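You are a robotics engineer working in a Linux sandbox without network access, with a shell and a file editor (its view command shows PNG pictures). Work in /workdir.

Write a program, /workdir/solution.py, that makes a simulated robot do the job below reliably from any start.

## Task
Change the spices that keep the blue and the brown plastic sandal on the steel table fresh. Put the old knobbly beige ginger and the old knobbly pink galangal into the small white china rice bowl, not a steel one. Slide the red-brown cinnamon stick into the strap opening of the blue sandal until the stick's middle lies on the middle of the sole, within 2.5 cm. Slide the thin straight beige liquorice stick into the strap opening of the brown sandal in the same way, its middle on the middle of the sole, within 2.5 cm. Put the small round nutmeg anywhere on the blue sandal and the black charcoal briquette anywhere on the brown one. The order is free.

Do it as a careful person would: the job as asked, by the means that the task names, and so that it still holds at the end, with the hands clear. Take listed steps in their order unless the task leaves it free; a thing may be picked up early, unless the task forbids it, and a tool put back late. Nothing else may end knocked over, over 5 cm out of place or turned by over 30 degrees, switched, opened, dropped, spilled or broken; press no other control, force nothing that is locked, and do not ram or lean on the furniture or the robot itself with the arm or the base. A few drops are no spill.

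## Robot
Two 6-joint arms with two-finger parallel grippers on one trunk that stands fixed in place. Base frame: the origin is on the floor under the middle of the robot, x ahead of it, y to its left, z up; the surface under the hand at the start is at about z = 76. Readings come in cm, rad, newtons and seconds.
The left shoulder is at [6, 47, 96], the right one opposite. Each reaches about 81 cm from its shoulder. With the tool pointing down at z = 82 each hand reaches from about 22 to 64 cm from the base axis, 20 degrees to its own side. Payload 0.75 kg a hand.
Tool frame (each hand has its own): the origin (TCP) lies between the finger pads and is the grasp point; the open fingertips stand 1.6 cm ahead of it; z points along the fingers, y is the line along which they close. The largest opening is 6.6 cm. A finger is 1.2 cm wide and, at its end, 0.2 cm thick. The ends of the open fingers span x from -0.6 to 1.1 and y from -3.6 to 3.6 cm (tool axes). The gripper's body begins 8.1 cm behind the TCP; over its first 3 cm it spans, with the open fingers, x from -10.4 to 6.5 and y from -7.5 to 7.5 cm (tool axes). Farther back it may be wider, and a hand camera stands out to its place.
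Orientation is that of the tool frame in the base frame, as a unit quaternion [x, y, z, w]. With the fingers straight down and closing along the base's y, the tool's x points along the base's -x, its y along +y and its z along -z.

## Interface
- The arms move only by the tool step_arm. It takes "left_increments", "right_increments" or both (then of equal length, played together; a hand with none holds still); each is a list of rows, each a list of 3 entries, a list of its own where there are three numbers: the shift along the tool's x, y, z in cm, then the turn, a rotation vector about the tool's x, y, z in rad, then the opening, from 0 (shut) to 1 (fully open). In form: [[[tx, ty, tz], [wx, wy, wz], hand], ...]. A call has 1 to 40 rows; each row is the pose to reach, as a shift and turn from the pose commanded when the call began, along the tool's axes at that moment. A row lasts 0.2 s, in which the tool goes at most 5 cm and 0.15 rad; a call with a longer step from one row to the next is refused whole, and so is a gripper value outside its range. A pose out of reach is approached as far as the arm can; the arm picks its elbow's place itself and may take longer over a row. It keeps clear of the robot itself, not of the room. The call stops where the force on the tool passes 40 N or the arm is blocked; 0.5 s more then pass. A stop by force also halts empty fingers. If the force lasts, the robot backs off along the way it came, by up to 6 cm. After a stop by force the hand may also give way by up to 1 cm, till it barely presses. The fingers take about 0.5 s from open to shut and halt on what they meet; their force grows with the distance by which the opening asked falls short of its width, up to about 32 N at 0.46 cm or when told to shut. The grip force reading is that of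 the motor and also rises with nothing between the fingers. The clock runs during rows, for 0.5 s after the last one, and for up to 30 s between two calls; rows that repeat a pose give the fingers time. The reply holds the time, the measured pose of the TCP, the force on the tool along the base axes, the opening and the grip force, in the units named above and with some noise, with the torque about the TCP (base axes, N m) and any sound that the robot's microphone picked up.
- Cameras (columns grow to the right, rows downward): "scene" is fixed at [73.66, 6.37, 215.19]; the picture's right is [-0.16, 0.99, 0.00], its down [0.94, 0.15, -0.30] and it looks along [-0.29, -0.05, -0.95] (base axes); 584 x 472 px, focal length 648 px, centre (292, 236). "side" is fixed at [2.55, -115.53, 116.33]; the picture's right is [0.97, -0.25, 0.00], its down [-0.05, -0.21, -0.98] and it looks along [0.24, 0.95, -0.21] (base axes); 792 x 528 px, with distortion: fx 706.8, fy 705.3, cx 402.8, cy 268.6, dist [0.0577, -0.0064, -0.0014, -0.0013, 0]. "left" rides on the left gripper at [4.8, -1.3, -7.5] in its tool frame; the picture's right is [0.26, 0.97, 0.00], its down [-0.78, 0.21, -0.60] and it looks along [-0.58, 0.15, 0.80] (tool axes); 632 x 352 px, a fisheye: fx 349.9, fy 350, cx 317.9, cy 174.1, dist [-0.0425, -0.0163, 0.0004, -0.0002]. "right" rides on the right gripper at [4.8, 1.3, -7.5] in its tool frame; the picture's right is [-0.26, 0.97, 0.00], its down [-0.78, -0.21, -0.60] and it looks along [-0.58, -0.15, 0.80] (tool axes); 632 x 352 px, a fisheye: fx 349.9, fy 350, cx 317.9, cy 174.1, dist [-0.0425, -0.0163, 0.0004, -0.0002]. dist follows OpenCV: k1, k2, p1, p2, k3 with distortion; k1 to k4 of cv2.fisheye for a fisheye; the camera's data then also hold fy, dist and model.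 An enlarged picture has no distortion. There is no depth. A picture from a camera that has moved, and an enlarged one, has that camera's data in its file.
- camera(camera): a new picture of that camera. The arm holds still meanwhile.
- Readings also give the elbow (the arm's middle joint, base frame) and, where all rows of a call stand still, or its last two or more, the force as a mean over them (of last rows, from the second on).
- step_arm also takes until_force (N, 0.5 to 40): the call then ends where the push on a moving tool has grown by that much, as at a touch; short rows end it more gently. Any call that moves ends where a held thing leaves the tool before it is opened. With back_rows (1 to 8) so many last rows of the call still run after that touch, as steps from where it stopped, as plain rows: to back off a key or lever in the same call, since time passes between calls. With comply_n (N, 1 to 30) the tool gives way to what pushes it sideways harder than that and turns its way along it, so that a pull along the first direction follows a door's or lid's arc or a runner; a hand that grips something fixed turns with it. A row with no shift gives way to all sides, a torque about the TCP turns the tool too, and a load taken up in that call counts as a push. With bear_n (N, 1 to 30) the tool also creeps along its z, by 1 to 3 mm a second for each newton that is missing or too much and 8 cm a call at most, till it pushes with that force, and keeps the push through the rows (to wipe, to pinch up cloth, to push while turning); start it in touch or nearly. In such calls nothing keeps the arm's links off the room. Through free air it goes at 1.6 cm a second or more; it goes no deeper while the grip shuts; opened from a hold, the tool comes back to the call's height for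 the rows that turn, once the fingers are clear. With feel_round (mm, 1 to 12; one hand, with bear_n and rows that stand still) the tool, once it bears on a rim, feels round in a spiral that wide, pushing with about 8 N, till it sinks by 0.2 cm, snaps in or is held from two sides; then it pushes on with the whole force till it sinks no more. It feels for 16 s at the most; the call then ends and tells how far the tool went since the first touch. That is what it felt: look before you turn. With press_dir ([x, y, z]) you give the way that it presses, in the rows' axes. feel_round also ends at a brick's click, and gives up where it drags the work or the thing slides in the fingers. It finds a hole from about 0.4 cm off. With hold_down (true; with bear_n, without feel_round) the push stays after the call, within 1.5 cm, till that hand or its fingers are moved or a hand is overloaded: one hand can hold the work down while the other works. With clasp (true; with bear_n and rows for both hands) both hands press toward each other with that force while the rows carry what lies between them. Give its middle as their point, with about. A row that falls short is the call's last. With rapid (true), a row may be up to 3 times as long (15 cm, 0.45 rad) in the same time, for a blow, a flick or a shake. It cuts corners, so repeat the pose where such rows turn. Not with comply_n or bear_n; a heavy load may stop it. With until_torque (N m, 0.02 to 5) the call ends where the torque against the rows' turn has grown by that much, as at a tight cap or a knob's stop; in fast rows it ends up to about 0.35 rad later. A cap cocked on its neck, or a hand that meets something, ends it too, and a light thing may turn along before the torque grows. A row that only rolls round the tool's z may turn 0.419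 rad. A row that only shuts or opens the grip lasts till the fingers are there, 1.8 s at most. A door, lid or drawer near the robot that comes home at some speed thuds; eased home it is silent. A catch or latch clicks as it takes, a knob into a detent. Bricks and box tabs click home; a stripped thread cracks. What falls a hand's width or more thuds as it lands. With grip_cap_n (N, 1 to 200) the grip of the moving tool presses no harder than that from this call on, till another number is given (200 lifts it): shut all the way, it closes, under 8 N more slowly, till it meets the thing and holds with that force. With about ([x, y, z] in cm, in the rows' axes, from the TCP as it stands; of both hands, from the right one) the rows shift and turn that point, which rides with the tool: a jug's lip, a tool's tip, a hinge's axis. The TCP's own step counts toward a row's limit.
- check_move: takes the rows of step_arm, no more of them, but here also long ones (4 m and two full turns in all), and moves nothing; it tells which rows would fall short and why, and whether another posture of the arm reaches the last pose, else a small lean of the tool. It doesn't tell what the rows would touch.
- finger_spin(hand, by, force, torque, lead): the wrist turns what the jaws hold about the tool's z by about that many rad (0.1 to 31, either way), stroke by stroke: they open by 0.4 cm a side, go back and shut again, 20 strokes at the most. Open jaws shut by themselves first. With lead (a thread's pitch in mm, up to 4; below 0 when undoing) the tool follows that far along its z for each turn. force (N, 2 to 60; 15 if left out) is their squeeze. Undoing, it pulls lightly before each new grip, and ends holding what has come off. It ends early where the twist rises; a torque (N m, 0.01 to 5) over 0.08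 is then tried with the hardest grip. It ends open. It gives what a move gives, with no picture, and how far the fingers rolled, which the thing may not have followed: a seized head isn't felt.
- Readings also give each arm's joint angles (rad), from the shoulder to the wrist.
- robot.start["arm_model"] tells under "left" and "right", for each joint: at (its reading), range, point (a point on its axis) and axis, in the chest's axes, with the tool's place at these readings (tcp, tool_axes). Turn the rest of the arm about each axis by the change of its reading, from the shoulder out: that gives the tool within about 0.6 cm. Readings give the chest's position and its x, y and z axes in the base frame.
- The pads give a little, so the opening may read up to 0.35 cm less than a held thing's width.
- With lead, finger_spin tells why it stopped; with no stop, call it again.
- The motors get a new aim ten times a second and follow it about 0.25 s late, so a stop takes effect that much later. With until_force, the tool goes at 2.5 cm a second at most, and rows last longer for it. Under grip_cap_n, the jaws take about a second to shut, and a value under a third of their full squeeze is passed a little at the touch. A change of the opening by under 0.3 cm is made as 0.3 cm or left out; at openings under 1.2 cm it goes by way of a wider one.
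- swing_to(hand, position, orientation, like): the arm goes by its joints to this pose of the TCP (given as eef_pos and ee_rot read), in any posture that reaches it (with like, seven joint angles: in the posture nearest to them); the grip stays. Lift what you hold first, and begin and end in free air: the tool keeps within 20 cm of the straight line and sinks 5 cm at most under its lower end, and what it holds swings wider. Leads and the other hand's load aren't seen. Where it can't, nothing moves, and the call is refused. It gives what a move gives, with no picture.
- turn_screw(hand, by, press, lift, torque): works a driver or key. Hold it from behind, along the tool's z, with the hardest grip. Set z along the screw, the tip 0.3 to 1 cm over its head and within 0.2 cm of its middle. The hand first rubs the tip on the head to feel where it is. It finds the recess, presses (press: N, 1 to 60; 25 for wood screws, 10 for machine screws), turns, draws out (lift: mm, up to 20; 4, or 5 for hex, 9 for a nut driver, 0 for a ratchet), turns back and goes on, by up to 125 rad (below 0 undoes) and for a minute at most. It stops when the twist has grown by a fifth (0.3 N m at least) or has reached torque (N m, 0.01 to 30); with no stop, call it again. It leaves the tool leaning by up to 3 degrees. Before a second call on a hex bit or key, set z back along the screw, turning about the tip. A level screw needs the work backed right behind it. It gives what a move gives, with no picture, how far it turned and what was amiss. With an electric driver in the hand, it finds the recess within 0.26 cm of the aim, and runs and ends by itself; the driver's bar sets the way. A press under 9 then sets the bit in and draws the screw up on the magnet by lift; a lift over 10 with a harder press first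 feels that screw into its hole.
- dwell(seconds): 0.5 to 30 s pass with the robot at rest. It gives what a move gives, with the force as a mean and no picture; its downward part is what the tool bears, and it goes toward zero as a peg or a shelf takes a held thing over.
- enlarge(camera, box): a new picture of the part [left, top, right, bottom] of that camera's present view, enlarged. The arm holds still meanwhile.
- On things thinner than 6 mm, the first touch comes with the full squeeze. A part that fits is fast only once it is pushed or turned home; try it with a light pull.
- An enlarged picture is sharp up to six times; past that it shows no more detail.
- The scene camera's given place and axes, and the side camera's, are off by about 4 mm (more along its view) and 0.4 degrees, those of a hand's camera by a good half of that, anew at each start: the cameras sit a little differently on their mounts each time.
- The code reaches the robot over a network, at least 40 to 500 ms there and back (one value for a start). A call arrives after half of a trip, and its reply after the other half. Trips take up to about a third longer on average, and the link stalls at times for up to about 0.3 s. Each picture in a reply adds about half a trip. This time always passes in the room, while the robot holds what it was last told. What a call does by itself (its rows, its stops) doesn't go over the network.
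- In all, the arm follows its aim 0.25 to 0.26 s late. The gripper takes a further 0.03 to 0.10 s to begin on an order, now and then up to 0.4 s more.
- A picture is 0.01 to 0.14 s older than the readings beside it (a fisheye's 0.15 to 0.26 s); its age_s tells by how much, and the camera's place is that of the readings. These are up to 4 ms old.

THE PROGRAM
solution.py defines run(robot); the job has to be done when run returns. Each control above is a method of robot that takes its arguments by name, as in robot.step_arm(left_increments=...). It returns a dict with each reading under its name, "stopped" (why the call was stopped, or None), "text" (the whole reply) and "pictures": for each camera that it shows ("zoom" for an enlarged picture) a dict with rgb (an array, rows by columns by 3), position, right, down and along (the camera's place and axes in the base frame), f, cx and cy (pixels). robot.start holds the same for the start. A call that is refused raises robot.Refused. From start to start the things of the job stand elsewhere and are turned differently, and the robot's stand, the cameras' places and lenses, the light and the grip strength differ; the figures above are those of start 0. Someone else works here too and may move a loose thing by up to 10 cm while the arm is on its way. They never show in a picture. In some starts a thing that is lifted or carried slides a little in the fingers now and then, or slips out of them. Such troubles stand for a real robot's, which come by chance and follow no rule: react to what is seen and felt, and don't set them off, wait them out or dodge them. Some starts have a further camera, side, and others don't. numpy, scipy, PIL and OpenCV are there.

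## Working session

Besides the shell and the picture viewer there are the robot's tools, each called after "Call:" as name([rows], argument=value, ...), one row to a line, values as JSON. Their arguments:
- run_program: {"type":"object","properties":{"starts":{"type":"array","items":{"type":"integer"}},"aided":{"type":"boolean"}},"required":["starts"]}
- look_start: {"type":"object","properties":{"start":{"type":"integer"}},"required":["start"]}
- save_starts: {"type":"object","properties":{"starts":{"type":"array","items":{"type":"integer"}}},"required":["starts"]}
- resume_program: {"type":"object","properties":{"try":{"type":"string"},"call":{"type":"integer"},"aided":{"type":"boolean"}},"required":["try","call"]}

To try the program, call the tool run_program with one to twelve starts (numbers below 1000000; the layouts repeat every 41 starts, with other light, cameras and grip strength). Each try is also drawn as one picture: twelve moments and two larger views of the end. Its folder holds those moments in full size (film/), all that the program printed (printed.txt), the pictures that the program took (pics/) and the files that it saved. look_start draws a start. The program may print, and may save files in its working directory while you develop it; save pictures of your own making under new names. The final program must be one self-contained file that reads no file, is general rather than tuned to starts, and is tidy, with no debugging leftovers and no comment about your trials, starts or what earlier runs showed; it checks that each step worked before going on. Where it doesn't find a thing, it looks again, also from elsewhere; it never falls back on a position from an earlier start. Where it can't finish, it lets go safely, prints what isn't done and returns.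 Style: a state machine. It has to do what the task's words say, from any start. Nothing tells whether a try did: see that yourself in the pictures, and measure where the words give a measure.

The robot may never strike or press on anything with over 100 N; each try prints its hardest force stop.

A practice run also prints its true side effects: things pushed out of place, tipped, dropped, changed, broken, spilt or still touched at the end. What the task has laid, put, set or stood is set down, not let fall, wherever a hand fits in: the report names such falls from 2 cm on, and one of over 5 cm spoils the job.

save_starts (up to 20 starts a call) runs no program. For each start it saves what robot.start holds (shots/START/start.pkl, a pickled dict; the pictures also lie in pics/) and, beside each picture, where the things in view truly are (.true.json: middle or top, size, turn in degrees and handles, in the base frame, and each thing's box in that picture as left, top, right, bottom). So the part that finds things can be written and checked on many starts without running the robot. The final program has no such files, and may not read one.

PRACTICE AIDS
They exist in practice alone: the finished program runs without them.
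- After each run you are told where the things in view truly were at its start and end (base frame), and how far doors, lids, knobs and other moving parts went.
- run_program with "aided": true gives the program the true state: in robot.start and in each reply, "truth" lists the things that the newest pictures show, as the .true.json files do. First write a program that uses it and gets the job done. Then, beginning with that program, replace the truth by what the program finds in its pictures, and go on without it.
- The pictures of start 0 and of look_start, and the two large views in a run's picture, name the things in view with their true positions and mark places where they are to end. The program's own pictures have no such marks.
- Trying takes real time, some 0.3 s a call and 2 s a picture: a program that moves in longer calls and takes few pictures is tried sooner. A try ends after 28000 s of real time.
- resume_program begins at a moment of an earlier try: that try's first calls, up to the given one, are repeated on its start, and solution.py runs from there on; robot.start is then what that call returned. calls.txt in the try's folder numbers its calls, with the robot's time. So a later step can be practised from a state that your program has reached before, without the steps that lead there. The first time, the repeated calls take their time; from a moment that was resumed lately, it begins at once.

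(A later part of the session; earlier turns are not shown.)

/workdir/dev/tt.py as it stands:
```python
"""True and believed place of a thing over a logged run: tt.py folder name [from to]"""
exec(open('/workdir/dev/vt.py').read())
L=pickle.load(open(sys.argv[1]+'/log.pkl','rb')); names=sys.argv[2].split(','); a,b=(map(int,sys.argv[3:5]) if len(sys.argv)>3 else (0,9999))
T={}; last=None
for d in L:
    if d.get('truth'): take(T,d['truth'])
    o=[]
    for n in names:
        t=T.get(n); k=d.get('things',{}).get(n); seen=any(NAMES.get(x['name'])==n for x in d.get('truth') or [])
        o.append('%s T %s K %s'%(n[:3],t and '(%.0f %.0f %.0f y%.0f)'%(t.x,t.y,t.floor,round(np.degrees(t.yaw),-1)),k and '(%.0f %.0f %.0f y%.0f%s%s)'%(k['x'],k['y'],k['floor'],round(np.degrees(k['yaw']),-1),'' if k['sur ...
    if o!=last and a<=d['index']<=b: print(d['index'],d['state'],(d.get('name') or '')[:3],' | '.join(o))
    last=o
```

Call:
run_program(starts=[1331,1332,1333,1334,1335,1336,1337,1338,1339,1340,1341], aided=true)

```text
start 1331: the program ran to its end; ended at 447 s after 199 calls; force stops 0; side effects: none; picture: runs/038_start1331/film.png
truly, at the start (base frame, cm): ginger piece middle [44.9, -21.7, 78.8], turned -163.0 degrees; green-flowered rice bowl middle [33.1, 23.3, 78.8], turned -57.0 degrees; galangal piece middle [44.0, 3.7, 78.9], turned 180.0 degrees; cinnamon piece middle [30.4, -24.5, 76.5], turned -180.0 degrees; plastic sandal middle [51.8, -19.5, 79.0], turned 17.0 degrees; liquorice piece middle [32.6, -10.0, 76.5], turned 180.0 degrees; plastic sandal middle [51.3, 4.0, 79.0], turned 0.0 degrees; nutmeg middle [28.6, -13.6, 76.9], turned 119.0 degrees; charcoal briquette middle [58.1, 17.9, 80.5], turned -4.0 degrees;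 ice shaver spiked plate middle [58.4, -39.0, 106.5], turned to 0.0 degrees (shut 0.0, open 360.0); sugar cane press wheel middle [61.4, 20.0, 103.4], turned to 0.0 degrees (shut 0.0, open 360.0); ice shaver clamp middle [58.4, -39.0, 119.4], slid to 0.0 (shut 0.0, open 8.5); sugar cane press upper roller middle [61.4, 33.0, 105.5], turned to 0.0 degrees (shut 0.0, open 360.0); sugar cane press lower roller middle [61.4, 33.0, 96.8], turned to -0.0 degrees (shut 0.0, open 360.0); green-flowered soup bowl middle [56.9, -39.0, 81.1], turned 90.0 degrees; glass mug middle [51.6, 33.0, 82.2], turned -180.0 degrees
truly, at the end (base frame, cm): ginger piece middle [34.6, 23.4, 79.0], turned 87.0 degrees; green-flowered rice bowl middle [33.1, 23.3, 78.8], turned -57.0 degrees; galangal piece middle [32.7, 23.5, 77.7], turned 87.0 degrees; cinnamon piece middle [51.8, -19.8, 78.3], turned 17.0 degrees; plastic sandal middle [51.8, -19.5, 79.0], turned 17.0 degrees; liquorice piece middle [51.7, 3.9, 78.3], turned -5.0 degrees; plastic sandal middle [51.2, 4.0, 79.0], turned 0.0 degrees; nutmeg middle [43.9, -22.0, 78.7], turned 121.0 degrees; charcoal briquette middle [42.5, 3.9, 82.3], turned -44.0 degrees; ice shaver spiked plate middle [58.4, -39.0, 106.5], turned to 0.0 degrees (shut 0.0, open 360.0); glass mug middle [51.6, 33.0, 82.2], turned -180.0 degrees; ice shaver wheel middle [58.4, -52.4, 116.0], turned to 0.0 degrees (shut 0.0, open 360.0); ice shaver clamp middle [58.4, -39.0, 119.4], slid to 0.0 (shut 0.0, open 8.5); sugar cane press upper roller middle [61.4, 33.0, 105.5], turned to 0.0 degrees (shut 0.0, open 360.0); sugar cane press lower roller middle [61.4, 33.0, 96.8], turned to -0.0 degrees (shut 0.0, open 360.0); green-flowered soup bowl middle [56.9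, -39.0, 81.1], turned 90.0 degrees
truly, parts that move: ice shaver spiked plate turns from 0 (shut) to 360 (open) degrees: 0 at the start, 0 to 0 on the way, 0 at the end; sugar cane press wheel turns from 0 (shut) to 360 (open) degrees: 0 at the start, 0 to 0 on the way, 0 at the end; ice shaver clamp slides from 0 (shut) to 85 (open) mm: 0 at the start, 0 to 0 on the way, 0 at the end; sugar cane press upper roller turns from 0 (shut) to 360 (open) degrees: 0 at the start, 0 to 0 on the way, 0 at the end; sugar cane press lower roller turns from 0 (shut) to 360 (open) degrees: -0 at the start, -0 to -0 on the way, -0 at the end; ice shaver wheel turns from 0 (shut) to 360 (open) degrees: 0 at the start, 0 to 0 on the way, 0 at the end
all six things are in place

start 1332: the program ran to its end; ended at 448 s after 176 calls; force stops 0; side effects: none; picture: runs/038_start1332/film.png
truly, at the start (base frame, cm): ginger piece middle [51.7, -20.0, 78.8], turned -171.0 degrees; green-flowered rice bowl middle [44.1, 14.3, 78.8], turned 152.0 degrees; galangal piece middle [52.5, -2.1, 78.9], turned 173.0 degrees; cinnamon piece middle [46.6, -38.8, 76.5], turned -180.0 degrees; plastic sandal middle [58.9, -18.8, 79.0], turned 9.0 degrees; liquorice piece middle [38.0, -10.0, 76.5], turned -180.0 degrees; plastic sandal middle [59.7, -2.6, 79.0], turned -7.0 degrees; nutmeg middle [36.0, -19.5, 76.9], turned 32.0 degrees; charcoal briquette middle [62.9, 8.8, 80.5], turned 58.0 degrees; sugar cane press wheel middle [66.4, 15.1, 103.4], turned to 0.0 degrees (shut 0.0, open 360.0); ice shaver spiked plate middle [63.4, -44.0, 106.5], turned to 0.0 degrees (shut 0.0, open 360.0); sugar cane press upper roller middle [66.4, 28.0, 105.5], turned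 to 0.0 degrees (shut 0.0, open 360.0); ice shaver clamp middle [63.4, -44.0, 119.4], slid to 0.0 (shut 0.0, open 8.5); glass mug middle [56.6, 28.0, 82.2], turned -180.0 degrees; sugar cane press lower roller middle [66.4, 28.0, 96.8], turned to -0.0 degrees (shut 0.0, open 360.0)
truly, at the end (base frame, cm): ginger piece middle [44.5, 14.7, 79.8], turned -91.0 degrees; green-flowered rice bowl middle [44.1, 14.3, 78.8], turned 152.0 degrees; galangal piece middle [44.3, 14.0, 77.7], turned -172.0 degrees; cinnamon piece middle [58.7, -18.7, 78.3], turned -169.0 degrees; plastic sandal middle [58.9, -18.8, 79.0], turned 9.0 degrees; liquorice piece middle [60.1, -2.3, 78.3], turned -4.0 degrees; plastic sandal middle [59.7, -2.8, 79.0], turned -6.0 degrees; nutmeg middle [50.3, -20.3, 78.7], turned -147.0 degrees; charcoal briquette middle [51.4, -2.3, 82.3], turned 59.0 degrees; ice shaver spiked plate middle [63.4, -44.0, 106.5], turned to 0.0 degrees (shut 0.0, open 360.0); glass mug middle [56.6, 28.0, 82.2], turned -180.0 degrees; ice shaver clamp middle [63.4, -44.0, 119.4], slid to 0.0 (shut 0.0, open 8.5); ice shaver wheel middle [63.4, -57.4, 116.0], turned to 0.0 degrees (shut 0.0, open 360.0); green-flowered soup bowl middle [61.9, -44.0, 81.1], turned 90.0 degrees; sugar cane press upper roller middle [66.4, 28.0, 105.5], turned to 0.0 degrees (shut 0.0, open 360.0)
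truly, parts that move: sugar cane press wheel turns from 0 (shut) to 360 (open) degrees: 0 at the start, 0 to 0 on the way, 0 at the end; ice shaver spiked plate turns from 0 (shut) to 360 (open) degrees: 0 at the start, 0 to 0 on the way, 0 at the end; sugar cane press upper roller turns from 0 (shut) to 360 (open) degrees: 0 at the start, 0 to 0 on the way, 0 at the end; ice shaver clamp slides from 0 (shut) to 85 (open) mm: 0 at the start, 0 to 0 on the way, 0 at the end; sugar cane press lower roller turns from 0 (shut) to 360 (open) degrees: -0 at the start, -0 to -0 on the way, -0 at the end; ice shaver wheel turns from 0 (shut) to 360 (open) degrees: 0 at the start, 0 to 0 on the way, 0 at the end
all six things are in place

start 1333: the program ran to its end; ended at 433 s after 190 calls; force stops 0; side effects: none; picture: runs/038_start1333/film.png
truly, at the start (base frame, cm): ginger piece middle [48.5, -30.8, 78.8], turned -173.0 degrees; green-flowered rice bowl middle [34.7, 12.2, 78.8], turned -61.0 degrees; galangal piece middle [54.4, -5.0, 78.9], turned -3.0 degrees; cinnamon piece middle [36.5, -33.3, 76.5], turned -180.0 degrees; plastic sandal middle [55.6, -29.9, 79.0], turned 7.0 degrees; liquorice piece middle [32.8, -23.7, 76.5], turned 180.0 degrees; plastic sandal middle [47.2, -4.9, 79.0], turned 177.0 degrees; nutmeg middle [39.2, -20.2, 76.9], turned -56.0 degrees; charcoal briquette middle [48.8, 10.0, 80.5], turned 71.0 degrees; ice shaver spiked plate middle [58.4, -49.0, 106.5], turned to 0.0 degrees (shut 0.0, open 360.0); ice shaver clamp middle [58.4, -49.0, 119.4], slid to 0.0 (shut 0.0, open 8.5); sugar cane press wheel middle [61.4, 10.0, 103.4], turned to 0.0 degrees (shut 0.0, open 360.0); green-flowered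 soup bowl middle [56.9, -49.0, 81.1], turned 90.0 degrees; sugar cane press upper roller middle [61.4, 23.0, 105.5], turned to 0.0 degrees (shut 0.0, open 360.0); sugar cane press lower roller middle [61.4, 23.0, 96.8], turned to -0.0 degrees (shut 0.0, open 360.0); glass mug middle [51.6, 23.0, 82.2], turned -180.0 degrees
truly, at the end (base frame, cm): ginger piece middle [33.4, 13.1, 79.2], turned 37.0 degrees; green-flowered rice bowl middle [34.7, 12.1, 78.8], turned -60.0 degrees; galangal piece middle [34.3, 12.1, 77.7], turned 46.0 degrees; cinnamon piece middle [56.3, -30.1, 78.3], turned 7.0 degrees; plastic sandal middle [55.6, -30.4, 79.0], turned 9.0 degrees; liquorice piece middle [47.4, -5.0, 78.3], turned 179.0 degrees; plastic sandal middle [47.1, -5.1, 79.0], turned 177.0 degrees; nutmeg middle [47.6, -31.7, 78.7], turned -45.0 degrees; charcoal briquette middle [54.5, -6.0, 82.3], turned 131.0 degrees; ice shaver spiked plate middle [58.4, -49.0, 106.5], turned to 0.0 degrees (shut 0.0, open 360.0); green-flowered soup bowl middle [56.9, -49.0, 81.1], turned 90.0 degrees; glass mug middle [51.6, 23.0, 82.2], turned -180.0 degrees; sugar cane press upper roller middle [61.4, 23.0, 105.5], turned to 0.0 degrees (shut 0.0, open 360.0); sugar cane press lower roller middle [61.4, 23.0, 96.8], turned to -0.0 degrees (shut 0.0, open 360.0)
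truly, parts that move: ice shaver spiked plate turns from 0 (shut) to 360 (open) degrees: 0 at the start, 0 to 0 on the way, 0 at the end; ice shaver clamp slides from 0 (shut) to 85 (open) mm: 0 at the start, 0 to 0 on the way, 0 at the end; sugar cane press wheel turns from 0 (shut) to 360 (open) degrees: 0 at the start, 0 to 0 on the way, 0 at the end; sugar cane press upper roller turns from 0 (shut) to 360 (open) degrees: 0 at the start, 0 to 0 on the way, 0 at the end; sugar cane press lower roller turns from 0 (shut) to 360 (open) degrees: -0 at the start, -0 to -0 on the way, -0 at the end; ice shaver wheel turns from 0 (shut) to 360 (open) degrees: 0 at the start, 0 to 0 on the way, 0 at the end
all six things are in place

start 1334: the program ran to its end; ended at 440 s after 200 calls; force stops 0; side effects: none; picture: runs/038_start1334/film.png
truly, at the start (base frame, cm): ginger piece middle [44.0, -3.0, 78.8], turned 180.0 degrees; green-flowered rice bowl middle [33.7, 39.2, 78.8], turned 43.0 degrees; galangal piece middle [44.0, 13.7, 78.9], turned 180.0 degrees; cinnamon piece middle [42.4, -27.1, 76.5], turned -180.0 degrees; plastic sandal middle [51.3, -3.0, 79.0], turned 0.0 degrees; liquorice piece middle [34.9, 4.2, 76.5], turned 180.0 degrees; plastic sandal middle [51.3, 14.0, 79.0], turned 0.0 degrees; nutmeg middle [32.0, -1.5, 76.9], turned -143.0 degrees; charcoal briquette middle [58.7, 28.9, 80.5], turned -48.0 degrees; sugar cane press wheel middle [61.4, 30.0, 103.4], turned to 0.0 degrees (shut 0.0, open 360.0); ice shaver spiked plate middle [58.4, -29.0, 106.5], turned to 0.0 degrees (shut 0.0, open 360.0); sugar cane press upper roller middle [61.4, 43.0, 105.5], turned to 0.0 degrees (shut 0.0, open 360.0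); sugar cane press lower roller middle [61.4, 43.0, 96.8], turned to -0.0 degrees (shut 0.0, open 360.0); glass mug middle [51.6, 43.0, 82.2], turned -180.0 degrees; green-flowered soup bowl middle [56.9, -29.0, 81.1], turned 90.0 degrees; ice shaver clamp middle [58.4, -29.0, 119.4], slid to 0.0 (shut 0.0, open 8.5)
truly, at the end (base frame, cm): ginger piece middle [33.4, 39.6, 79.9], turned -75.0 degrees; green-flowered rice bowl middle [33.7, 39.2, 78.8], turned 43.0 degrees; galangal piece middle [33.7, 39.6, 77.7], turned 57.0 degrees; cinnamon piece middle [51.8, -3.5, 78.3], turned 180.0 degrees; plastic sandal middle [51.2, -3.6, 79.0], turned 2.0 degrees; liquorice piece middle [51.1, 14.2, 78.3], turned -3.0 degrees; plastic sandal middle [51.2, 14.2, 79.0], turned -1.0 degrees; nutmeg middle [43.3, -4.2, 78.7], turned -145.0 degrees; charcoal briquette middle [42.2, 14.2, 82.3], turned -80.0 degrees; glass mug middle [51.6, 43.0, 82.2], turned -180.0 degrees; ice shaver wheel middle [58.4, -42.4, 116.0], turned to 0.0 degrees (shut 0.0, open 360.0); coconut half middle [49.4, -57.0, 78.5], turned 90.0 degrees; sugar cane press upper roller middle [61.4, 43.0, 105.5], turned to 0.0 degrees (shut 0.0, open 360.0); ice shaver spiked plate middle [58.4, -29.0, 106.5], turned to 0.0 degrees (shut 0.0, open 360.0); sugar cane press lower roller middle [61.4, 43.0, 96.8], turned to -0.0 degrees (shut 0.0, open 360.0); sugar cane press wheel middle [61.4, 30.0, 103.4], turned to 0.0 degrees (shut 0.0, open 360.0)
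truly, parts that move: sugar cane press wheel turns from 0 (shut) to 360 (open) degrees: 0 at the start, 0 to 0 on the way, 0 at the end; ice shaver spiked plate turns from 0 (shut) to 360 (open) degrees: 0 at the start, 0 to 0 on the way, 0 at the end; sugar cane press upper roller turns from 0 (shut) to 360 (open) degrees: 0 at the start, 0 to 0 on the way, 0 at the end; sugar cane press lower roller turns from 0 (shut) to 360 (open) degrees: -0 at the start, -0 to -0 on the way, -0 at the end; ice shaver clamp slides from 0 (shut) to 85 (open) mm: 0 at the start, 0 to 0 on the way, 0 at the end; ice shaver wheel turns from 0 (shut) to 360 (open) degrees: 0 at the start, 0 to 0 on the way, 0 at the end
all six things are in place

start 1335: the program ran to its end; ended at 373 s after 176 calls; force stops 0; side effects: none; picture: runs/038_start1335/film.png
truly, at the start (base frame, cm): ginger piece middle [44.0, -18.0, 78.8], turned 180.0 degrees; green-flowered rice bowl middle [30.6, 14.5, 78.8], turned 85.0 degrees; galangal piece middle [43.7, -0.6, 78.9], turned 178.0 degrees; cinnamon piece middle [40.2, -43.3, 76.5], turned -180.0 degrees; plastic sandal middle [51.3, -18.0, 79.0], turned 0.0 degrees; liquorice piece middle [32.4, -1.0, 76.5], turned 180.0 degrees; plastic sandal middle [50.9, -0.5, 79.0], turned -2.0 degrees; nutmeg middle [30.6, -24.6, 76.9], turned -140.0 degrees; charcoal briquette middle [51.7, 9.6, 80.5], turned -119.0 degrees; ice shaver spiked plate middle [58.4, -44.0, 106.5], turned to 0.0 degrees (shut 0.0, open 360.0); ice shaver clamp middle [58.4, -44.0, 119.4], slid to 0.0 (shut 0.0, open 8.5); sugar cane press wheel middle [61.4, 15.0, 103.4], turned to 0.0 degrees (shut 0.0, open 360.0); ice shaver wheel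 middle [58.4, -57.4, 116.0], turned to 0.0 degrees (shut 0.0, open 360.0); glass mug middle [51.6, 28.0, 82.2], turned -180.0 degrees; sugar cane press lower roller middle [61.4, 28.0, 96.8], turned to -0.0 degrees (shut 0.0, open 360.0); sugar cane press upper roller middle [61.4, 28.0, 105.5], turned to 0.0 degrees (shut 0.0, open 360.0)
truly, at the end (base frame, cm): ginger piece middle [30.1, 15.2, 79.8], turned 72.0 degrees; green-flowered rice bowl middle [30.6, 14.5, 78.8], turned 85.0 degrees; galangal piece middle [30.9, 14.5, 77.8], turned -10.0 degrees; cinnamon piece middle [51.4, -17.7, 78.3], turned 179.0 degrees; plastic sandal middle [51.3, -17.7, 79.0], turned 0.0 degrees; liquorice piece middle [51.4, -0.4, 78.3], turned -5.0 degrees; plastic sandal middle [50.8, -0.8, 79.0], turned -1.0 degrees; nutmeg middle [43.4, -17.7, 78.7], turned -142.0 degrees; charcoal briquette middle [42.5, -0.6, 82.3], turned -163.0 degrees; ice shaver spiked plate middle [58.4, -44.0, 106.5], turned to 0.0 degrees (shut 0.0, open 360.0); ice shaver clamp middle [58.4, -44.0, 119.4], slid to 0.0 (shut 0.0, open 8.5); glass mug middle [51.6, 28.0, 82.2], turned -180.0 degrees; ice shaver wheel middle [58.4, -57.4, 116.0], turned to 0.0 degrees (shut 0.0, open 360.0); green-flowered soup bowl middle [56.9, -44.0, 81.1], turned 90.0 degrees; sugar cane press upper roller middle [61.4, 28.0, 105.5], turned to 0.0 degrees (shut 0.0, open 360.0); sugar cane press lower roller middle [61.4, 28.0, 96.8], turned to -0.0 degrees (shut 0.0, open 360.0)
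truly, parts that move: ice shaver spiked plate turns from 0 (shut) to 360 (open) degrees: 0 at the start, 0 to 0 on the way, 0 at the end; ice shaver clamp slides from 0 (shut) to 85 (open) mm: 0 at the start, 0 to 0 on the way, 0 at the end; sugar cane press wheel turns from 0 (shut) to 360 (open) degrees: 0 at the start, 0 to 0 on the way, 0 at the end; ice shaver wheel turns from 0 (shut) to 360 (open) degrees: 0 at the start, 0 to 0 on the way, 0 at the end; sugar cane press lower roller turns from 0 (shut) to 360 (open) degrees: -0 at the start, -0 to -0 on the way, -0 at the end; sugar cane press upper roller turns from 0 (shut) to 360 (open) degrees: 0 at the start, 0 to 0 on the way, 0 at the end
all six things are in place

start 1336: the program ran to its end; ended at 455 s after 183 calls; force stops 0; side effects: none; picture: runs/038_start1336/film.png
truly, at the start (base frame, cm): ginger piece middle [59.4, -4.3, 78.8], turned 5.0 degrees; green-flowered rice bowl middle [32.6, 17.5, 78.8], turned -85.0 degrees; galangal piece middle [46.0, 15.7, 78.9], turned -178.0 degrees; cinnamon piece middle [36.0, -25.7, 76.5], turned -180.0 degrees; plastic sandal middle [52.2, -4.9, 79.0], turned -175.0 degrees; liquorice piece middle [32.4, 6.7, 76.5], turned 180.0 degrees; plastic sandal middle [53.3, 16.3, 79.0], turned 2.0 degrees; nutmeg middle [33.0, -9.3, 76.9], turned 143.0 degrees; charcoal briquette middle [52.4, 28.1, 80.5], turned -128.0 degrees; sugar cane press wheel middle [61.4, 30.0, 103.4], turned to 0.0 degrees (shut 0.0, open 360.0); ice shaver spiked plate middle [58.4, -29.0, 106.5], turned to 0.0 degrees (shut 0.0, open 360.0); sugar cane press upper roller middle [61.4, 43.0, 105.5], turned to 0.0 degrees (shut 0.0, open 360.0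); sugar cane press lower roller middle [61.4, 43.0, 96.8], turned to -0.0 degrees (shut 0.0, open 360.0); glass mug middle [51.6, 43.0, 82.2], turned -180.0 degrees; ice shaver clamp middle [58.4, -29.0, 119.4], slid to 0.0 (shut 0.0, open 8.5); green-flowered soup bowl middle [56.9, -29.0, 81.1], turned 90.0 degrees
truly, at the end (base frame, cm): ginger piece middle [31.7, 19.0, 79.2], turned -133.0 degrees; green-flowered rice bowl middle [32.6, 17.5, 78.8], turned -85.0 degrees; galangal piece middle [32.8, 17.1, 77.8], turned 83.0 degrees; cinnamon piece middle [52.2, -4.7, 78.3], turned 2.0 degrees; plastic sandal middle [52.3, -5.3, 79.0], turned -176.0 degrees; liquorice piece middle [53.4, 16.6, 78.3], turned 2.0 degrees; plastic sandal middle [53.3, 16.3, 79.0], turned 3.0 degrees; nutmeg middle [60.8, -4.7, 78.7], turned -166.0 degrees; charcoal briquette middle [44.6, 16.8, 82.3], turned -178.0 degrees; glass mug middle [51.6, 43.0, 82.2], turned -180.0 degrees; ice shaver wheel middle [58.4, -42.4, 116.0], turned to 0.0 degrees (shut 0.0, open 360.0); ice shaver spiked plate middle [58.4, -29.0, 106.5], turned to 0.0 degrees (shut 0.0, open 360.0); sugar cane press upper roller middle [61.4, 43.0, 105.5], turned to 0.0 degrees (shut 0.0, open 360.0); coconut half middle [49.4, -57.0, 78.5], turned 90.0 degrees; sugar cane press lower roller middle [61.4, 43.0, 96.8], turned to -0.0 degrees (shut 0.0, open 360.0); sugar cane press wheel middle [61.4, 30.0, 103.4], turned to 0.0 degrees (shut 0.0, open 360.0)
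truly, parts that move: sugar cane press wheel turns from 0 (shut) to 360 (open) degrees: 0 at the start, 0 to 0 on the way, 0 at the end; ice shaver spiked plate turns from 0 (shut) to 360 (open) degrees: 0 at the start, 0 to 0 on the way, 0 at the end; sugar cane press upper roller turns from 0 (shut) to 360 (open) degrees: 0 at the start, 0 to 0 on the way, 0 at the end; sugar cane press lower roller turns from 0 (shut) to 360 (open) degrees: -0 at the start, -0 to -0 on the way, -0 at the end; ice shaver clamp slides from 0 (shut) to 85 (open) mm: 0 at the start, 0 to 0 on the way, 0 at the end; ice shaver wheel turns from 0 (shut) to 360 (open) degrees: 0 at the start, 0 to 0 on the way, 0 at the end
carry interrupted: stopped in row 28 (right hand): the held thing left the tool; the commanded pose is now the measured one
all six things are in place

start 1337: the program ran to its end; ended at 585 s after 239 calls; force stops 0; side effects: none; picture: runs/038_start1337/film.png
truly, at the start (base frame, cm): ginger piece middle [67.3, -20.0, 78.8], turned 25.0 degrees; green-flowered rice bowl middle [35.3, 21.3, 78.8], turned -92.0 degrees; galangal piece middle [44.0, -6.3, 78.9], turned 180.0 degrees; cinnamon piece middle [33.0, -29.5, 76.5], turned -180.0 degrees; plastic sandal middle [60.7, -23.0, 79.0], turned -155.0 degrees; liquorice piece middle [31.4, -3.6, 76.5], turned 180.0 degrees; plastic sandal middle [51.3, -6.0, 79.0], turned 0.0 degrees; nutmeg middle [33.3, -15.6, 76.9], turned -174.0 degrees; charcoal briquette middle [50.2, 6.4, 80.5], turned -45.0 degrees; ice shaver spiked plate middle [58.4, -49.0, 106.5], turned to 0.0 degrees (shut 0.0, open 360.0); sugar cane press wheel middle [61.4, 10.0, 103.4], turned to 0.0 degrees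 (shut 0.0, open 360.0); ice shaver clamp middle [58.4, -49.0, 119.4], slid to 0.0 (shut 0.0, open 8.5); sugar cane press upper roller middle [61.4, 23.0, 105.5], turned to 0.0 degrees (shut 0.0, open 360.0); sugar cane press lower roller middle [61.4, 23.0, 96.8], turned to -0.0 degrees (shut 0.0, open 360.0); green-flowered soup bowl middle [56.9, -49.0, 81.1], turned 90.0 degrees; glass mug middle [51.6, 23.0, 82.2], turned -180.0 degrees
truly, at the end (base frame, cm): ginger piece middle [36.2, 20.0, 79.0], turned 30.0 degrees; green-flowered rice bowl middle [35.3, 21.3, 78.8], turned -92.0 degrees; galangal piece middle [35.4, 21.6, 77.8], turned -150.0 degrees; cinnamon piece middle [61.6, -22.5, 78.3], turned 27.0 degrees; plastic sandal middle [60.7, -23.0, 79.0], turned -155.0 degrees; liquorice piece middle [51.5, -5.8, 78.3], turned -2.0 degrees; plastic sandal middle [51.2, -6.0, 79.0], turned 0.0 degrees; nutmeg middle [69.2, -19.1, 78.7], turned 9.0 degrees; charcoal briquette middle [42.8, -6.0, 82.3], turned -137.0 degrees; ice shaver spiked plate middle [58.4, -49.0, 106.5], turned to 0.0 degrees (shut 0.0, open 360.0); ice shaver clamp middle [58.4, -49.0, 119.4], slid to 0.0 (shut 0.0, open 8.5); green-flowered soup bowl middle [56.9, -49.0, 81.1], turned 90.0 degrees; glass mug middle [51.6, 23.0, 82.2], turned -180.0 degrees; sugar cane press lower roller middle [61.4, 23.0, 96.8], turned to -0.0 degrees (shut 0.0, open 360.0)
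truly, parts that move: ice shaver spiked plate turns from 0 (shut) to 360 (open) degrees: 0 at the start, 0 to 0 on the way, 0 at the end; sugar cane press wheel turns from 0 (shut) to 360 (open) degrees: 0 at the start, 0 to 0 on the way, 0 at the end; ice shaver clamp slides from 0 (shut) to 85 (open) mm: 0 at the start, 0 to 0 on the way, 0 at the end; sugar cane press upper roller turns from 0 (shut) to 360 (open) degrees: 0 at the start, 0 to 0 on the way, 0 at the end; sugar cane press lower roller turns from 0 (shut) to 360 (open) degrees: -0 at the start, -0 to -0 on the way, -0 at the end; ice shaver wheel turns from 0 (shut) to 360 (open) degrees: 0 at the start, 0 to 0 on the way, 0 at the end
all six things are in place

start 1338: the program ran to its end; ended at 474 s after 207 calls; force stops 0; side effects: none; picture: runs/038_start1338/film.png
truly, at the start (base frame, cm): ginger piece middle [67.9, -31.7, 78.8], turned -2.0 degrees; green-flowered rice bowl middle [32.8, 16.0, 78.8], turned 3.0 degrees; galangal piece middle [55.0, -7.4, 78.9], turned 10.0 degrees; cinnamon piece middle [37.9, -40.5, 76.5], turned -180.0 degrees; plastic sandal middle [60.7, -31.5, 79.0], turned 178.0 degrees; liquorice piece middle [41.2, -20.1, 76.5], turned 180.0 degrees; plastic sandal middle [48.0, -8.9, 79.0], turned -170.0 degrees; nutmeg middle [31.3, -23.6, 76.9], turned 1.0 degrees; charcoal briquette middle [50.7, 7.3, 80.5], turned -146.0 degrees; ice shaver spiked plate middle [58.4, -49.0, 106.5], turned to 0.0 degrees (shut 0.0, open 360.0); ice shaver clamp middle [58.4, -49.0, 119.4], slid to 0.0 (shut 0.0, open 8.5); sugar cane press wheel middle [61.4, 10.0, 103.4], turned to 0.0 degrees (shut 0.0, open 360.0); ice shaver wheel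 middle [58.4, -62.4, 116.0], turned to 0.0 degrees (shut 0.0, open 360.0); sugar cane press upper roller middle [61.4, 23.0, 105.5], turned to 0.0 degrees (shut 0.0, open 360.0); green-flowered soup bowl middle [56.9, -49.0, 81.1], turned 90.0 degrees; sugar cane press lower roller middle [61.4, 23.0, 96.8], turned to -0.0 degrees (shut 0.0, open 360.0)
truly, at the end (base frame, cm): ginger piece middle [34.3, 16.8, 79.5], turned 112.0 degrees; green-flowered rice bowl middle [32.8, 15.9, 78.8], turned 2.0 degrees; galangal piece middle [32.6, 16.0, 77.7], turned 43.0 degrees; cinnamon piece middle [60.6, -31.8, 78.3], turned 177.0 degrees; plastic sandal middle [60.7, -31.5, 79.0], turned 178.0 degrees; liquorice piece middle [48.5, -8.7, 78.3], turned 15.0 degrees; plastic sandal middle [48.0, -9.0, 79.0], turned -170.0 degrees; nutmeg middle [69.7, -31.5, 78.7], turned 137.0 degrees; charcoal briquette middle [50.7, 7.3, 80.5], turned -146.0 degrees; ice shaver spiked plate middle [58.4, -49.0, 106.5], turned to 0.0 degrees (shut 0.0, open 360.0); ice shaver clamp middle [58.4, -49.0, 119.4], slid to 0.0 (shut 0.0, open 8.5); glass mug middle [51.6, 23.0, 82.2], turned -180.0 degrees; green-flowered soup bowl middle [56.9, -49.0, 81.1], turned 90.0 degrees; ice shaver wheel middle [58.4, -62.4, 116.0], turned to 0.0 degrees (shut 0.0, open 360.0); sugar cane press upper roller middle [61.4, 23.0, 105.5], turned to 0.0 degrees (shut 0.0, open 360.0); sugar cane press lower roller middle [61.4, 23.0, 96.8], turned to -0.0 degrees (shut 0.0, open 360.0)
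truly, parts that move: ice shaver spiked plate turns from 0 (shut) to 360 (open) degrees: 0 at the start, 0 to 0 on the way, 0 at the end; ice shaver clamp slides from 0 (shut) to 85 (open) mm: 0 at the start, 0 to 0 on the way, 0 at the end; sugar cane press wheel turns from 0 (shut) to 360 (open) degrees: 0 at the start, 0 to 0 on the way, 0 at the end; ice shaver wheel turns from 0 (shut) to 360 (open) degrees: 0 at the start, 0 to 0 on the way, 0 at the end; sugar cane press upper roller turns from 0 (shut) to 360 (open) degrees: 0 at the start, 0 to 0 on the way, 0 at the end; sugar cane press lower roller turns from 0 (shut) to 360 (open) degrees: -0 at the start, -0 to -0 on the way, -0 at the end
not done: charcoal

start 1339: the program ran to its end; ended at 484 s after 208 calls; force stops 0; side effects: none; picture: runs/038_start1339/film.png
truly, at the start (base frame, cm): ginger piece middle [50.7, -19.6, 78.8], turned 171.0 degrees; green-flowered rice bowl middle [35.3, 25.1, 78.8], turned 88.0 degrees; galangal piece middle [49.0, -1.3, 78.9], turned 180.0 degrees; cinnamon piece middle [46.5, -31.7, 76.5], turned -180.0 degrees; plastic sandal middle [57.8, -20.7, 79.0], turned -9.0 degrees; liquorice piece middle [34.4, -2.2, 76.5], turned 180.0 degrees; plastic sandal middle [56.3, -1.0, 79.0], turned 0.0 degrees; nutmeg middle [36.3, -31.7, 76.9], turned -106.0 degrees; charcoal briquette middle [46.3, 18.3, 80.5], turned -57.0 degrees; ice shaver spiked plate middle [63.4, -44.0, 106.5], turned to 0.0 degrees (shut 0.0, open 360.0); ice shaver clamp middle [63.4, -44.0, 119.4], slid to 0.0 (shut 0.0, open 8.5); sugar cane press wheel middle [66.4, 15.0, 103.4], turned to 0.0 degrees (shut 0.0, open 360.0); green-flowered soup bowl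 middle [61.9, -44.0, 81.1], turned 90.0 degrees; sugar cane press upper roller middle [66.4, 28.0, 105.5], turned to 0.0 degrees (shut 0.0, open 360.0); glass mug middle [56.6, 28.0, 82.2], turned -180.0 degrees; sugar cane press lower roller middle [66.4, 28.0, 96.8], turned to -0.0 degrees (shut 0.0, open 360.0)
truly, at the end (base frame, cm): ginger piece middle [34.0, 25.9, 79.0], turned -121.0 degrees; green-flowered rice bowl middle [35.3, 25.1, 78.8], turned 88.0 degrees; galangal piece middle [35.7, 24.8, 77.7], turned -125.0 degrees; cinnamon piece middle [57.9, -21.1, 78.3], turned 169.0 degrees; plastic sandal middle [57.9, -20.8, 79.0], turned -9.0 degrees; liquorice piece middle [57.0, -1.2, 78.3], turned -6.0 degrees; plastic sandal middle [56.4, -1.2, 79.0], turned 0.0 degrees; nutmeg middle [50.1, -19.4, 78.7], turned -103.0 degrees; charcoal briquette middle [47.8, -1.1, 82.3], turned -123.0 degrees; ice shaver spiked plate middle [63.4, -44.0, 106.5], turned to 0.0 degrees (shut 0.0, open 360.0); ice shaver clamp middle [63.4, -44.0, 119.4], slid to 0.0 (shut 0.0, open 8.5); glass mug middle [56.6, 28.0, 82.2], turned -180.0 degrees; ice shaver wheel middle [63.4, -57.4, 116.0], turned to 0.0 degrees (shut 0.0, open 360.0); green-flowered soup bowl middle [61.9, -44.0, 81.1], turned 90.0 degrees
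truly, parts that move: ice shaver spiked plate turns from 0 (shut) to 360 (open) degrees: 0 at the start, 0 to 0 on the way, 0 at the end; ice shaver clamp slides from 0 (shut) to 85 (open) mm: 0 at the start, 0 to 0 on the way, 0 at the end; sugar cane press wheel turns from 0 (shut) to 360 (open) degrees: 0 at the start, 0 to 0 on the way, 0 at the end; sugar cane press upper roller turns from 0 (shut) to 360 (open) degrees: 0 at the start, 0 to 0 on the way, 0 at the end; sugar cane press lower roller turns from 0 (shut) to 360 (open) degrees: -0 at the start, -0 to -0 on the way, -0 at the end; ice shaver wheel turns from 0 (shut) to 360 (open) degrees: 0 at the start, 0 to 0 on the way, 0 at the end
all six things are in place

start 1340: the program ran to its end; ended at 395 s after 176 calls; force stops 0; side effects: none; picture: runs/038_start1340/film.png
truly, at the start (base frame, cm): ginger piece middle [41.3, 5.8, 78.8], turned -178.0 degrees; green-flowered rice bowl middle [30.7, 34.6, 78.8], turned 2.0 degrees; galangal piece middle [70.1, 20.4, 78.9], turned 4.0 degrees; cinnamon piece middle [35.9, -13.4, 76.5], turned -180.0 degrees; plastic sandal middle [48.6, 6.1, 79.0], turned 2.0 degrees; liquorice piece middle [31.0, 21.1, 76.5], turned 180.0 degrees; plastic sandal middle [62.9, 19.6, 79.0], turned -176.0 degrees; nutmeg middle [37.6, 15.5, 76.9], turned -65.0 degrees; charcoal briquette middle [48.5, 34.8, 80.5], turned -130.0 degrees; ice shaver spiked plate middle [58.4, -19.0, 106.5], turned to 0.0 degrees (shut 0.0, open 360.0); ice shaver clamp middle [58.4, -19.0, 119.4], slid to 0.0 (shut 0.0, open 8.5); sugar cane press wheel middle [61.4, 40.0, 103.4], turned to 0.0 degrees (shut 0.0, open 360.0); green-flowered soup bowl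 middle [56.9, -19.0, 81.1], turned 90.0 degrees; ice shaver wheel middle [58.4, -32.4, 116.0], turned to 0.0 degrees (shut 0.0, open 360.0); sugar cane press upper roller middle [61.4, 53.0, 105.5], turned to 0.0 degrees (shut 0.0, open 360.0); sugar cane press lower roller middle [61.4, 53.0, 96.8], turned to -0.0 degrees (shut 0.0, open 360.0)
truly, at the end (base frame, cm): ginger piece middle [30.9, 35.7, 79.6], turned -151.0 degrees; green-flowered rice bowl middle [31.1, 34.5, 78.8], turned 5.0 degrees; galangal piece middle [31.1, 34.2, 77.7], turned 106.0 degrees; cinnamon piece middle [48.9, 6.9, 78.3], turned -176.0 degrees; plastic sandal middle [48.6, 6.3, 79.0], turned 1.0 degrees; liquorice piece middle [64.2, 19.4, 78.3], turned 2.0 degrees; plastic sandal middle [62.9, 19.6, 79.0], turned -176.0 degrees; nutmeg middle [40.5, 6.3, 78.7], turned -62.0 degrees; charcoal briquette middle [71.5, 20.4, 82.3], turned 158.0 degrees; coconut half middle [49.4, -47.0, 78.5], turned 90.0 degrees; glass mug middle [51.6, 53.0, 82.2], turned -180.0 degrees; sugar cane press wheel middle [61.4, 40.0, 103.4], turned to 0.0 degrees (shut 0.0, open 360.0); ice shaver wheel middle [58.4, -32.4, 116.0], turned to 0.0 degrees (shut 0.0, open 360.0); sugar cane press upper roller middle [61.4, 53.0, 105.5], turned to 0.0 degrees (shut 0.0, open 360.0); sugar cane press lower roller middle [61.4, 53.0, 96.8], turned to -0.0 degrees (shut 0.0, open 360.0); ice shaver spiked plate middle [58.4, -19.0, 106.5], turned to 0.0 degrees (shut 0.0, open 360.0)
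truly, parts that move: ice shaver spiked plate turns from 0 (shut) to 360 (open) degrees: 0 at the start, 0 to 0 on the way, 0 at the end; ice shaver clamp slides from 0 (shut) to 85 (open) mm: 0 at the start, 0 to 0 on the way, 0 at the end; sugar cane press wheel turns from 0 (shut) to 360 (open) degrees: 0 at the start, 0 to 0 on the way, 0 at the end; ice shaver wheel turns from 0 (shut) to 360 (open) degrees: 0 at the start, 0 to 0 on the way, 0 at the end; sugar cane press upper roller turns from 0 (shut) to 360 (open) degrees: 0 at the start, 0 to 0 on the way, 0 at the end; sugar cane press lower roller turns from 0 (shut) to 360 (open) degrees: -0 at the start, -0 to -0 on the way, -0 at the end; coconut grater burr turns from 0 (shut) to 360 (open) degrees: 0 at the start, 0 to 0 on the way, 0 at the end
all six things are in place

start 1341: the program ran to its end; ended at 441 s after 202 calls; force stops 0; side effects: none; picture: runs/038_start1341/film.png
truly, at the start (base frame, cm): ginger piece middle [57.5, -6.0, 78.8], turned 170.0 degrees; green-flowered rice bowl middle [36.7, 32.9, 78.8], turned 179.0 degrees; galangal piece middle [61.3, 11.0, 78.9], turned -9.0 degrees; cinnamon piece middle [37.2, -13.5, 76.5], turned -180.0 degrees; plastic sandal middle [64.6, -7.2, 79.0], turned -10.0 degrees; liquorice piece middle [43.0, 1.3, 76.5], turned 180.0 degrees; plastic sandal middle [54.1, 11.7, 79.0], turned 171.0 degrees; nutmeg middle [31.1, 5.4, 76.9], turned -2.0 degrees; charcoal briquette middle [54.0, 26.7, 80.5], turned -104.0 degrees; sugar cane press wheel middle [61.4, 30.0, 103.4], turned to 0.0 degrees (shut 0.0, open 360.0); ice shaver spiked plate middle [58.4, -29.0, 106.5], turned to 0.0 degrees (shut 0.0,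 open 360.0); sugar cane press upper roller middle [61.4, 43.0, 105.5], turned to 0.0 degrees (shut 0.0, open 360.0); ice shaver clamp middle [58.4, -29.0, 119.4], slid to 0.0 (shut 0.0, open 8.5); sugar cane press lower roller middle [61.4, 43.0, 96.8], turned to -0.0 degrees (shut 0.0, open 360.0); glass mug middle [51.6, 43.0, 82.2], turned -180.0 degrees; green-flowered soup bowl middle [56.9, -29.0, 81.1], turned 90.0 degrees
truly, at the end (base frame, cm): ginger piece middle [38.3, 33.4, 79.4], turned -95.0 degrees; green-flowered rice bowl middle [36.7, 32.9, 78.8], turned 179.0 degrees; galangal piece middle [36.4, 33.1, 77.6], turned 69.0 degrees; cinnamon piece middle [65.1, -6.8, 78.3], turned -179.0 degrees; plastic sandal middle [64.6, -7.4, 79.0], turned -9.0 degrees; liquorice piece middle [54.2, 11.8, 78.3], turned 166.0 degrees; plastic sandal middle [54.2, 11.8, 79.0], turned 171.0 degrees; nutmeg middle [56.7, -5.7, 78.7], turned -128.0 degrees; charcoal briquette middle [62.6, 10.4, 82.3], turned -165.0 degrees; glass mug middle [51.6, 43.0, 82.2], turned -180.0 degrees; ice shaver wheel middle [58.4, -42.4, 116.0], turned to 0.0 degrees (shut 0.0, open 360.0); ice shaver spiked plate middle [58.4, -29.0, 106.5], turned to 0.0 degrees (shut 0.0, open 360.0); coconut half middle [49.4, -57.0, 78.5], turned 90.0 degrees; sugar cane press wheel middle [61.4, 30.0, 103.4], turned to 0.0 degrees (shut 0.0, open 360.0); ice shaver clamp middle [58.4, -29.0, 119.4], slid to 0.0 (shut 0.0, open 8.5); green-flowered soup bowl middle [56.9, -29.0, 81.1], turned 90.0 degrees
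truly, parts that move: sugar cane press wheel turns from 0 (shut) to 360 (open) degrees: 0 at the start, 0 to 0 on the way, 0 at the end; ice shaver spiked plate turns from 0 (shut) to 360 (open) degrees: 0 at the start, 0 to 0 on the way, 0 at the end; sugar cane press upper roller turns from 0 (shut) to 360 (open) degrees: 0 at the start, 0 to 0 on the way, 0 at the end; ice shaver clamp slides from 0 (shut) to 85 (open) mm: 0 at the start, 0 to 0 on the way, 0 at the end; sugar cane press lower roller turns from 0 (shut) to 360 (open) degrees: -0 at the start, -0 to -0 on the way, -0 at the end; ice shaver wheel turns from 0 (shut) to 360 (open) degrees: 0 at the start, 0 to 0 on the way, 0 at the end
all six things are in place
```

```bash
cd /workdir; python3 dev/sm.py runs/038_* | cut -c1-330 | grep -v "^    moved: $" | grep -v sticks; tail -22 runs/038_start1338/states.txt | cut -c1-110; python3 dev/tt.py runs/038_start1338 charcoal
```

```text
038_start1331 scals | 18 gal:l1.9 aigckps | 42 gin:r4.2* aigckps | 65 gin:l0.2 aigckRELOCckps | 92 liq:r0.8 aigckps | 123 cin:r0.1 aigckps | 150 nut:r0.2 aigckps | 173 cha:l7.1 aigckps | 199 cha:FINISHED 
038_start1332 scals | 18 gal:l3.5 aigckps | 45 gin:r4.0 aigckps | 70 liq:r1.1 aigckps | 100 cin:r0.2 aigckps | 128 nut:r0.0 aigckps | 153 cha:l4.7 aigckps | 176 cha:FINISHED 
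038_start1333 scalsSEARCHs | 26 gal:r5.0 aigckps | 51 gin:r1.1 aigckps | 76 liq:r1.8 aigckps | 102 cin:r0.2 aigckps | 130 nut:r0.0 aigckps | 157 cha:r2.7 aigckps | 190 cha:FINISHED 
038_start1334 scalsSEARCHs | 30 gal:l2.8 aigckps | 54 gin:l1.6 aigckps | 79 liq:l0.1 aigckps | 108 cin:r0.4 aigckps | 140 nut:r0.0 aigckps | 171 cha:l5.8 aigckps | 200 cha:FINISHED 
    moved:  [162 PLACE nut blu 0.6]
038_start1335 scals | 19 gal:l1.9 aigckps | 46 gin:r1.9 aigckps | 66 liq:r0.6 aigckps | 93 cin:r0.7 aigckps | 119 nut:r0.0 aigckps | 148 cha:l1.4 aigckps | 176 cha:FINISHED 
038_start1336 scals | 19 gal:l1.8 aigckps | 45 gin:r5.8 aigc!LETGOs | 65 liq:l1.0 aigckps | 93 cin:r2.5 aigckps | 123 nut:r1.5 aigckps | 157 cha:l1.2 aigckps | 183 cha:FINISHED 
038_start1337 scalsSEARCHsSEARCHs | 34 gal:l4.0 aigckps | 59 gin:r7.0* aigckps | 83 gin:l1.9 aigckRELOCckps | 114 liq:r0.1 aigckps | 141 cin:r3.5 aigckps | 177 nut:r1.2 aigckps | 207 cha:r0.8 aigckps | 239 cha:FINISHED 
038_start1338 scals | 20 gal:r6.6* ais | 30 gal:r6.6* ais | 39 gal:r6.6* ais | 50 gal:r6.6* ais | 59 gal:r6.5 aigckps | 87 gin:r5.1 aigckps | 115 liq:r3.0 aigckps | 147 cin:r3.5 aigckps | 180 nut:r1.0 aigckps | 207 cha:MAKE_REACHABLE REACH | 207 cha:FINISHED 
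038_start1339 scals | 19 gal:l3.2 aigckps | 44 gin:r4.9* aigckps | 70 gin:l0.8 aigckps | 95 liq:r1.9 aigckps | 127 cin:r0.2 aigckps | 156 nut:r0.0 aigckps | 181 cha:l0.8 aigckps | 208 cha:FINISHED 
038_start1340 scals | 18 gal:l6.2 aigckRELOCckps | 49 gin:l0.1 aigckps | 70 liq:l4.7 aigckps | 100 cin:r1.0 aigckps | 127 nut:l0.0 aigckps | 151 cha:l0.9 aigckps | 176 cha:FINISHED 
038_start1341 scals | 20 gal:l3.1 aigckps | 48 gin:l4.7 aigckps | 74 liq:l3.0 aigckps | 112 cin:r1.4 aigckps | 142 nut:r0.7 aigckps | 172 cha:l2.1 aigckps | 202 cha:FINISHED 
150 t363 cpu0.1 APPROACH->AIM cinnamon r [ 38.1 -38.5  83.8] w4.17
152 t363 cpu0.8 AIM->GRASP cinnamon r [ 38.  -38.4  83.8] w4.17
160 t380 cpu0.0 GRASP->CARRY cinnamon r [ 37.5 -38.7  83.5] w1.36
162 t387 cpu0.1 CARRY->CHECK_GOAL cinnamon r [ 65.7 -30.1  85.6] w1.36
164 t387 cpu0.7 CHECK_GOAL->PLACE cinnamon r [ 65.7 -30.1  85.6] w1.36
174 t408 cpu0.0 PLACE->CONFIRM cinnamon r [ 65.5 -30.1  85.3] w2.86
175 t408 cpu0.1 CONFIRM->WITHDRAW cinnamon r [ 65.5 -30.1  85.3] w2.86
178 t419 cpu0.1 WITHDRAW->SURVEY cinnamon r [ 24.  -43.1 103.1] w2.86
180 t419 cpu2.2 SURVEY->CHOOSE cinnamon r [ 24.  -43.1 103.1] w2.86
180 t419 cpu0.1 CHOOSE->APPROACH nutmeg r [ 24.  -43.1 103.1] w2.86 cost 1.0 stop False
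181 t425 cpu0.1 APPROACH->AIM nutmeg r [ 32.9 -21.8  83.7] w4.77
183 t425 cpu0.8 AIM->GRASP nutmeg r [ 32.9 -21.7  83.7] w4.77
188 t437 cpu0.0 GRASP->CARRY nutmeg r [ 32.8 -21.9  83.5] w1.78
190 t447 cpu0.1 CARRY->CHECK_GOAL nutmeg r [ 65.4 -28.8  85.1] w1.78
192 t447 cpu0.8 CHECK_GOAL->PLACE nutmeg r [ 65.4 -28.8  85.1] w1.78
202 t464 cpu0.0 PLACE->CONFIRM nutmeg r [ 65.7 -28.8  85.6] w3.48
203 t464 cpu0.1 CONFIRM->WITHDRAW nutmeg r [ 65.7 -28.8  85.6] w3.48
205 t473 cpu0.1 WITHDRAW->SURVEY nutmeg r [ 24.1 -43.  103.2] w3.48
207 t473 cpu2.2 SURVEY->CHOOSE nutmeg r [ 24.1 -43.  103.2] w3.48
207 t473 cpu1.4 CHOOSE->MAKE_REACHABLE charcoal r [ 24.1 -43.  103.2] w3.48
207 t473 cpu0.0 MAKE_REACHABLE->CHOOSE charcoal r [ 24.1 -43.  103.2] w3.48
207 t473 cpu0.0 CHOOSE->FINISHED charcoal r [ 24.1 -43.  103.2] w3.48
0 None  cha T (51 7 76 y-150) K None
9 CALIBRATE  cha T (51 7 76 y-150) K (64 -37 76 y0)
```

```bash
cd /workdir; ls runs/038_start1338/pics | tail -4; cat dev/jp.py
```

```text
239_scene.json
239_scene.png
240_zoom.json
240_zoom.png
"""Plans whole jobs offline from the truth with the state machine's own choosing: jp.py start..."""
import sys,os,glob,time
sys.path.insert(0,'/workdir/dev')
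exec(open('/workdir/dev/vt.py').read())
exec(open(os.environ.get('SRC','/workdir/src')+'/p7_job.py').read())
class Rb: pass
for i in map(int,sys.argv[1:]):
    r=Rb(); r.start,T,hub=shot(i); j=Job(r); j.eyes.wheel=hub; j.map_machines()
    j.things={n:Thing(**vars(t)) for n,t in T.items()}; out=[]; t0=time.time()
    if j.missing(): print(i,'missing',j.missing()); continue
    for _ in range(20):
        s=j.choose()
        while s in(State.MAKE_REACHABLE,State.CHOOSE): s=getattr(j,s.name.lower())()
        if s is State.FINISHED: break
        P=j.plan; a=P.arm; t=j.thing; n=j.name; r0=P.grasp.route(t); q0=a.solve(*r0)[0]
        if n in SANDALS:
            j.slid[n]+=P.way; j.things=shoved(j.things,t,P.way); q1=a.solve(*P.grasp.route(j.thing))[0]
            out.append('SHOVE%.1f:%s%.1f/e%.0f,%.0f'%(P.way,a.name[0],P.cost,100*q0[:,2].min(),100*q1[:,2].min()))
        else:
            q1=a.solve(*P.place.route(t,P.grasp))[0]; sp=j.space(j.hand,n)
            room=min(sp.clearance(a,q0,P.grasp.opening,None,t.floor).min(),sp.clearance(a,q1,release_opening(t),None,P.place.floor).min())
            e=min(q0[:,2].min(),q1[:,2].min())
            if e<0.8 or P.cost>6 or P.is_stop: out.append('%s:%s%.1f%s/e%.0f/t%.0f/r%.1f'%(n[:3],a.name[0],P.cost,'*'*P.is_stop,100*e,np.degrees(np.arccos(-r0[1][0,2,2])),room))
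            j.things[n]=replace(P.place.expected(t,j.others().values()),sure=True)
        j.stuck.clear()
    print(i,' '.join(out),j.undone(2.5) or '',flush=True)
```

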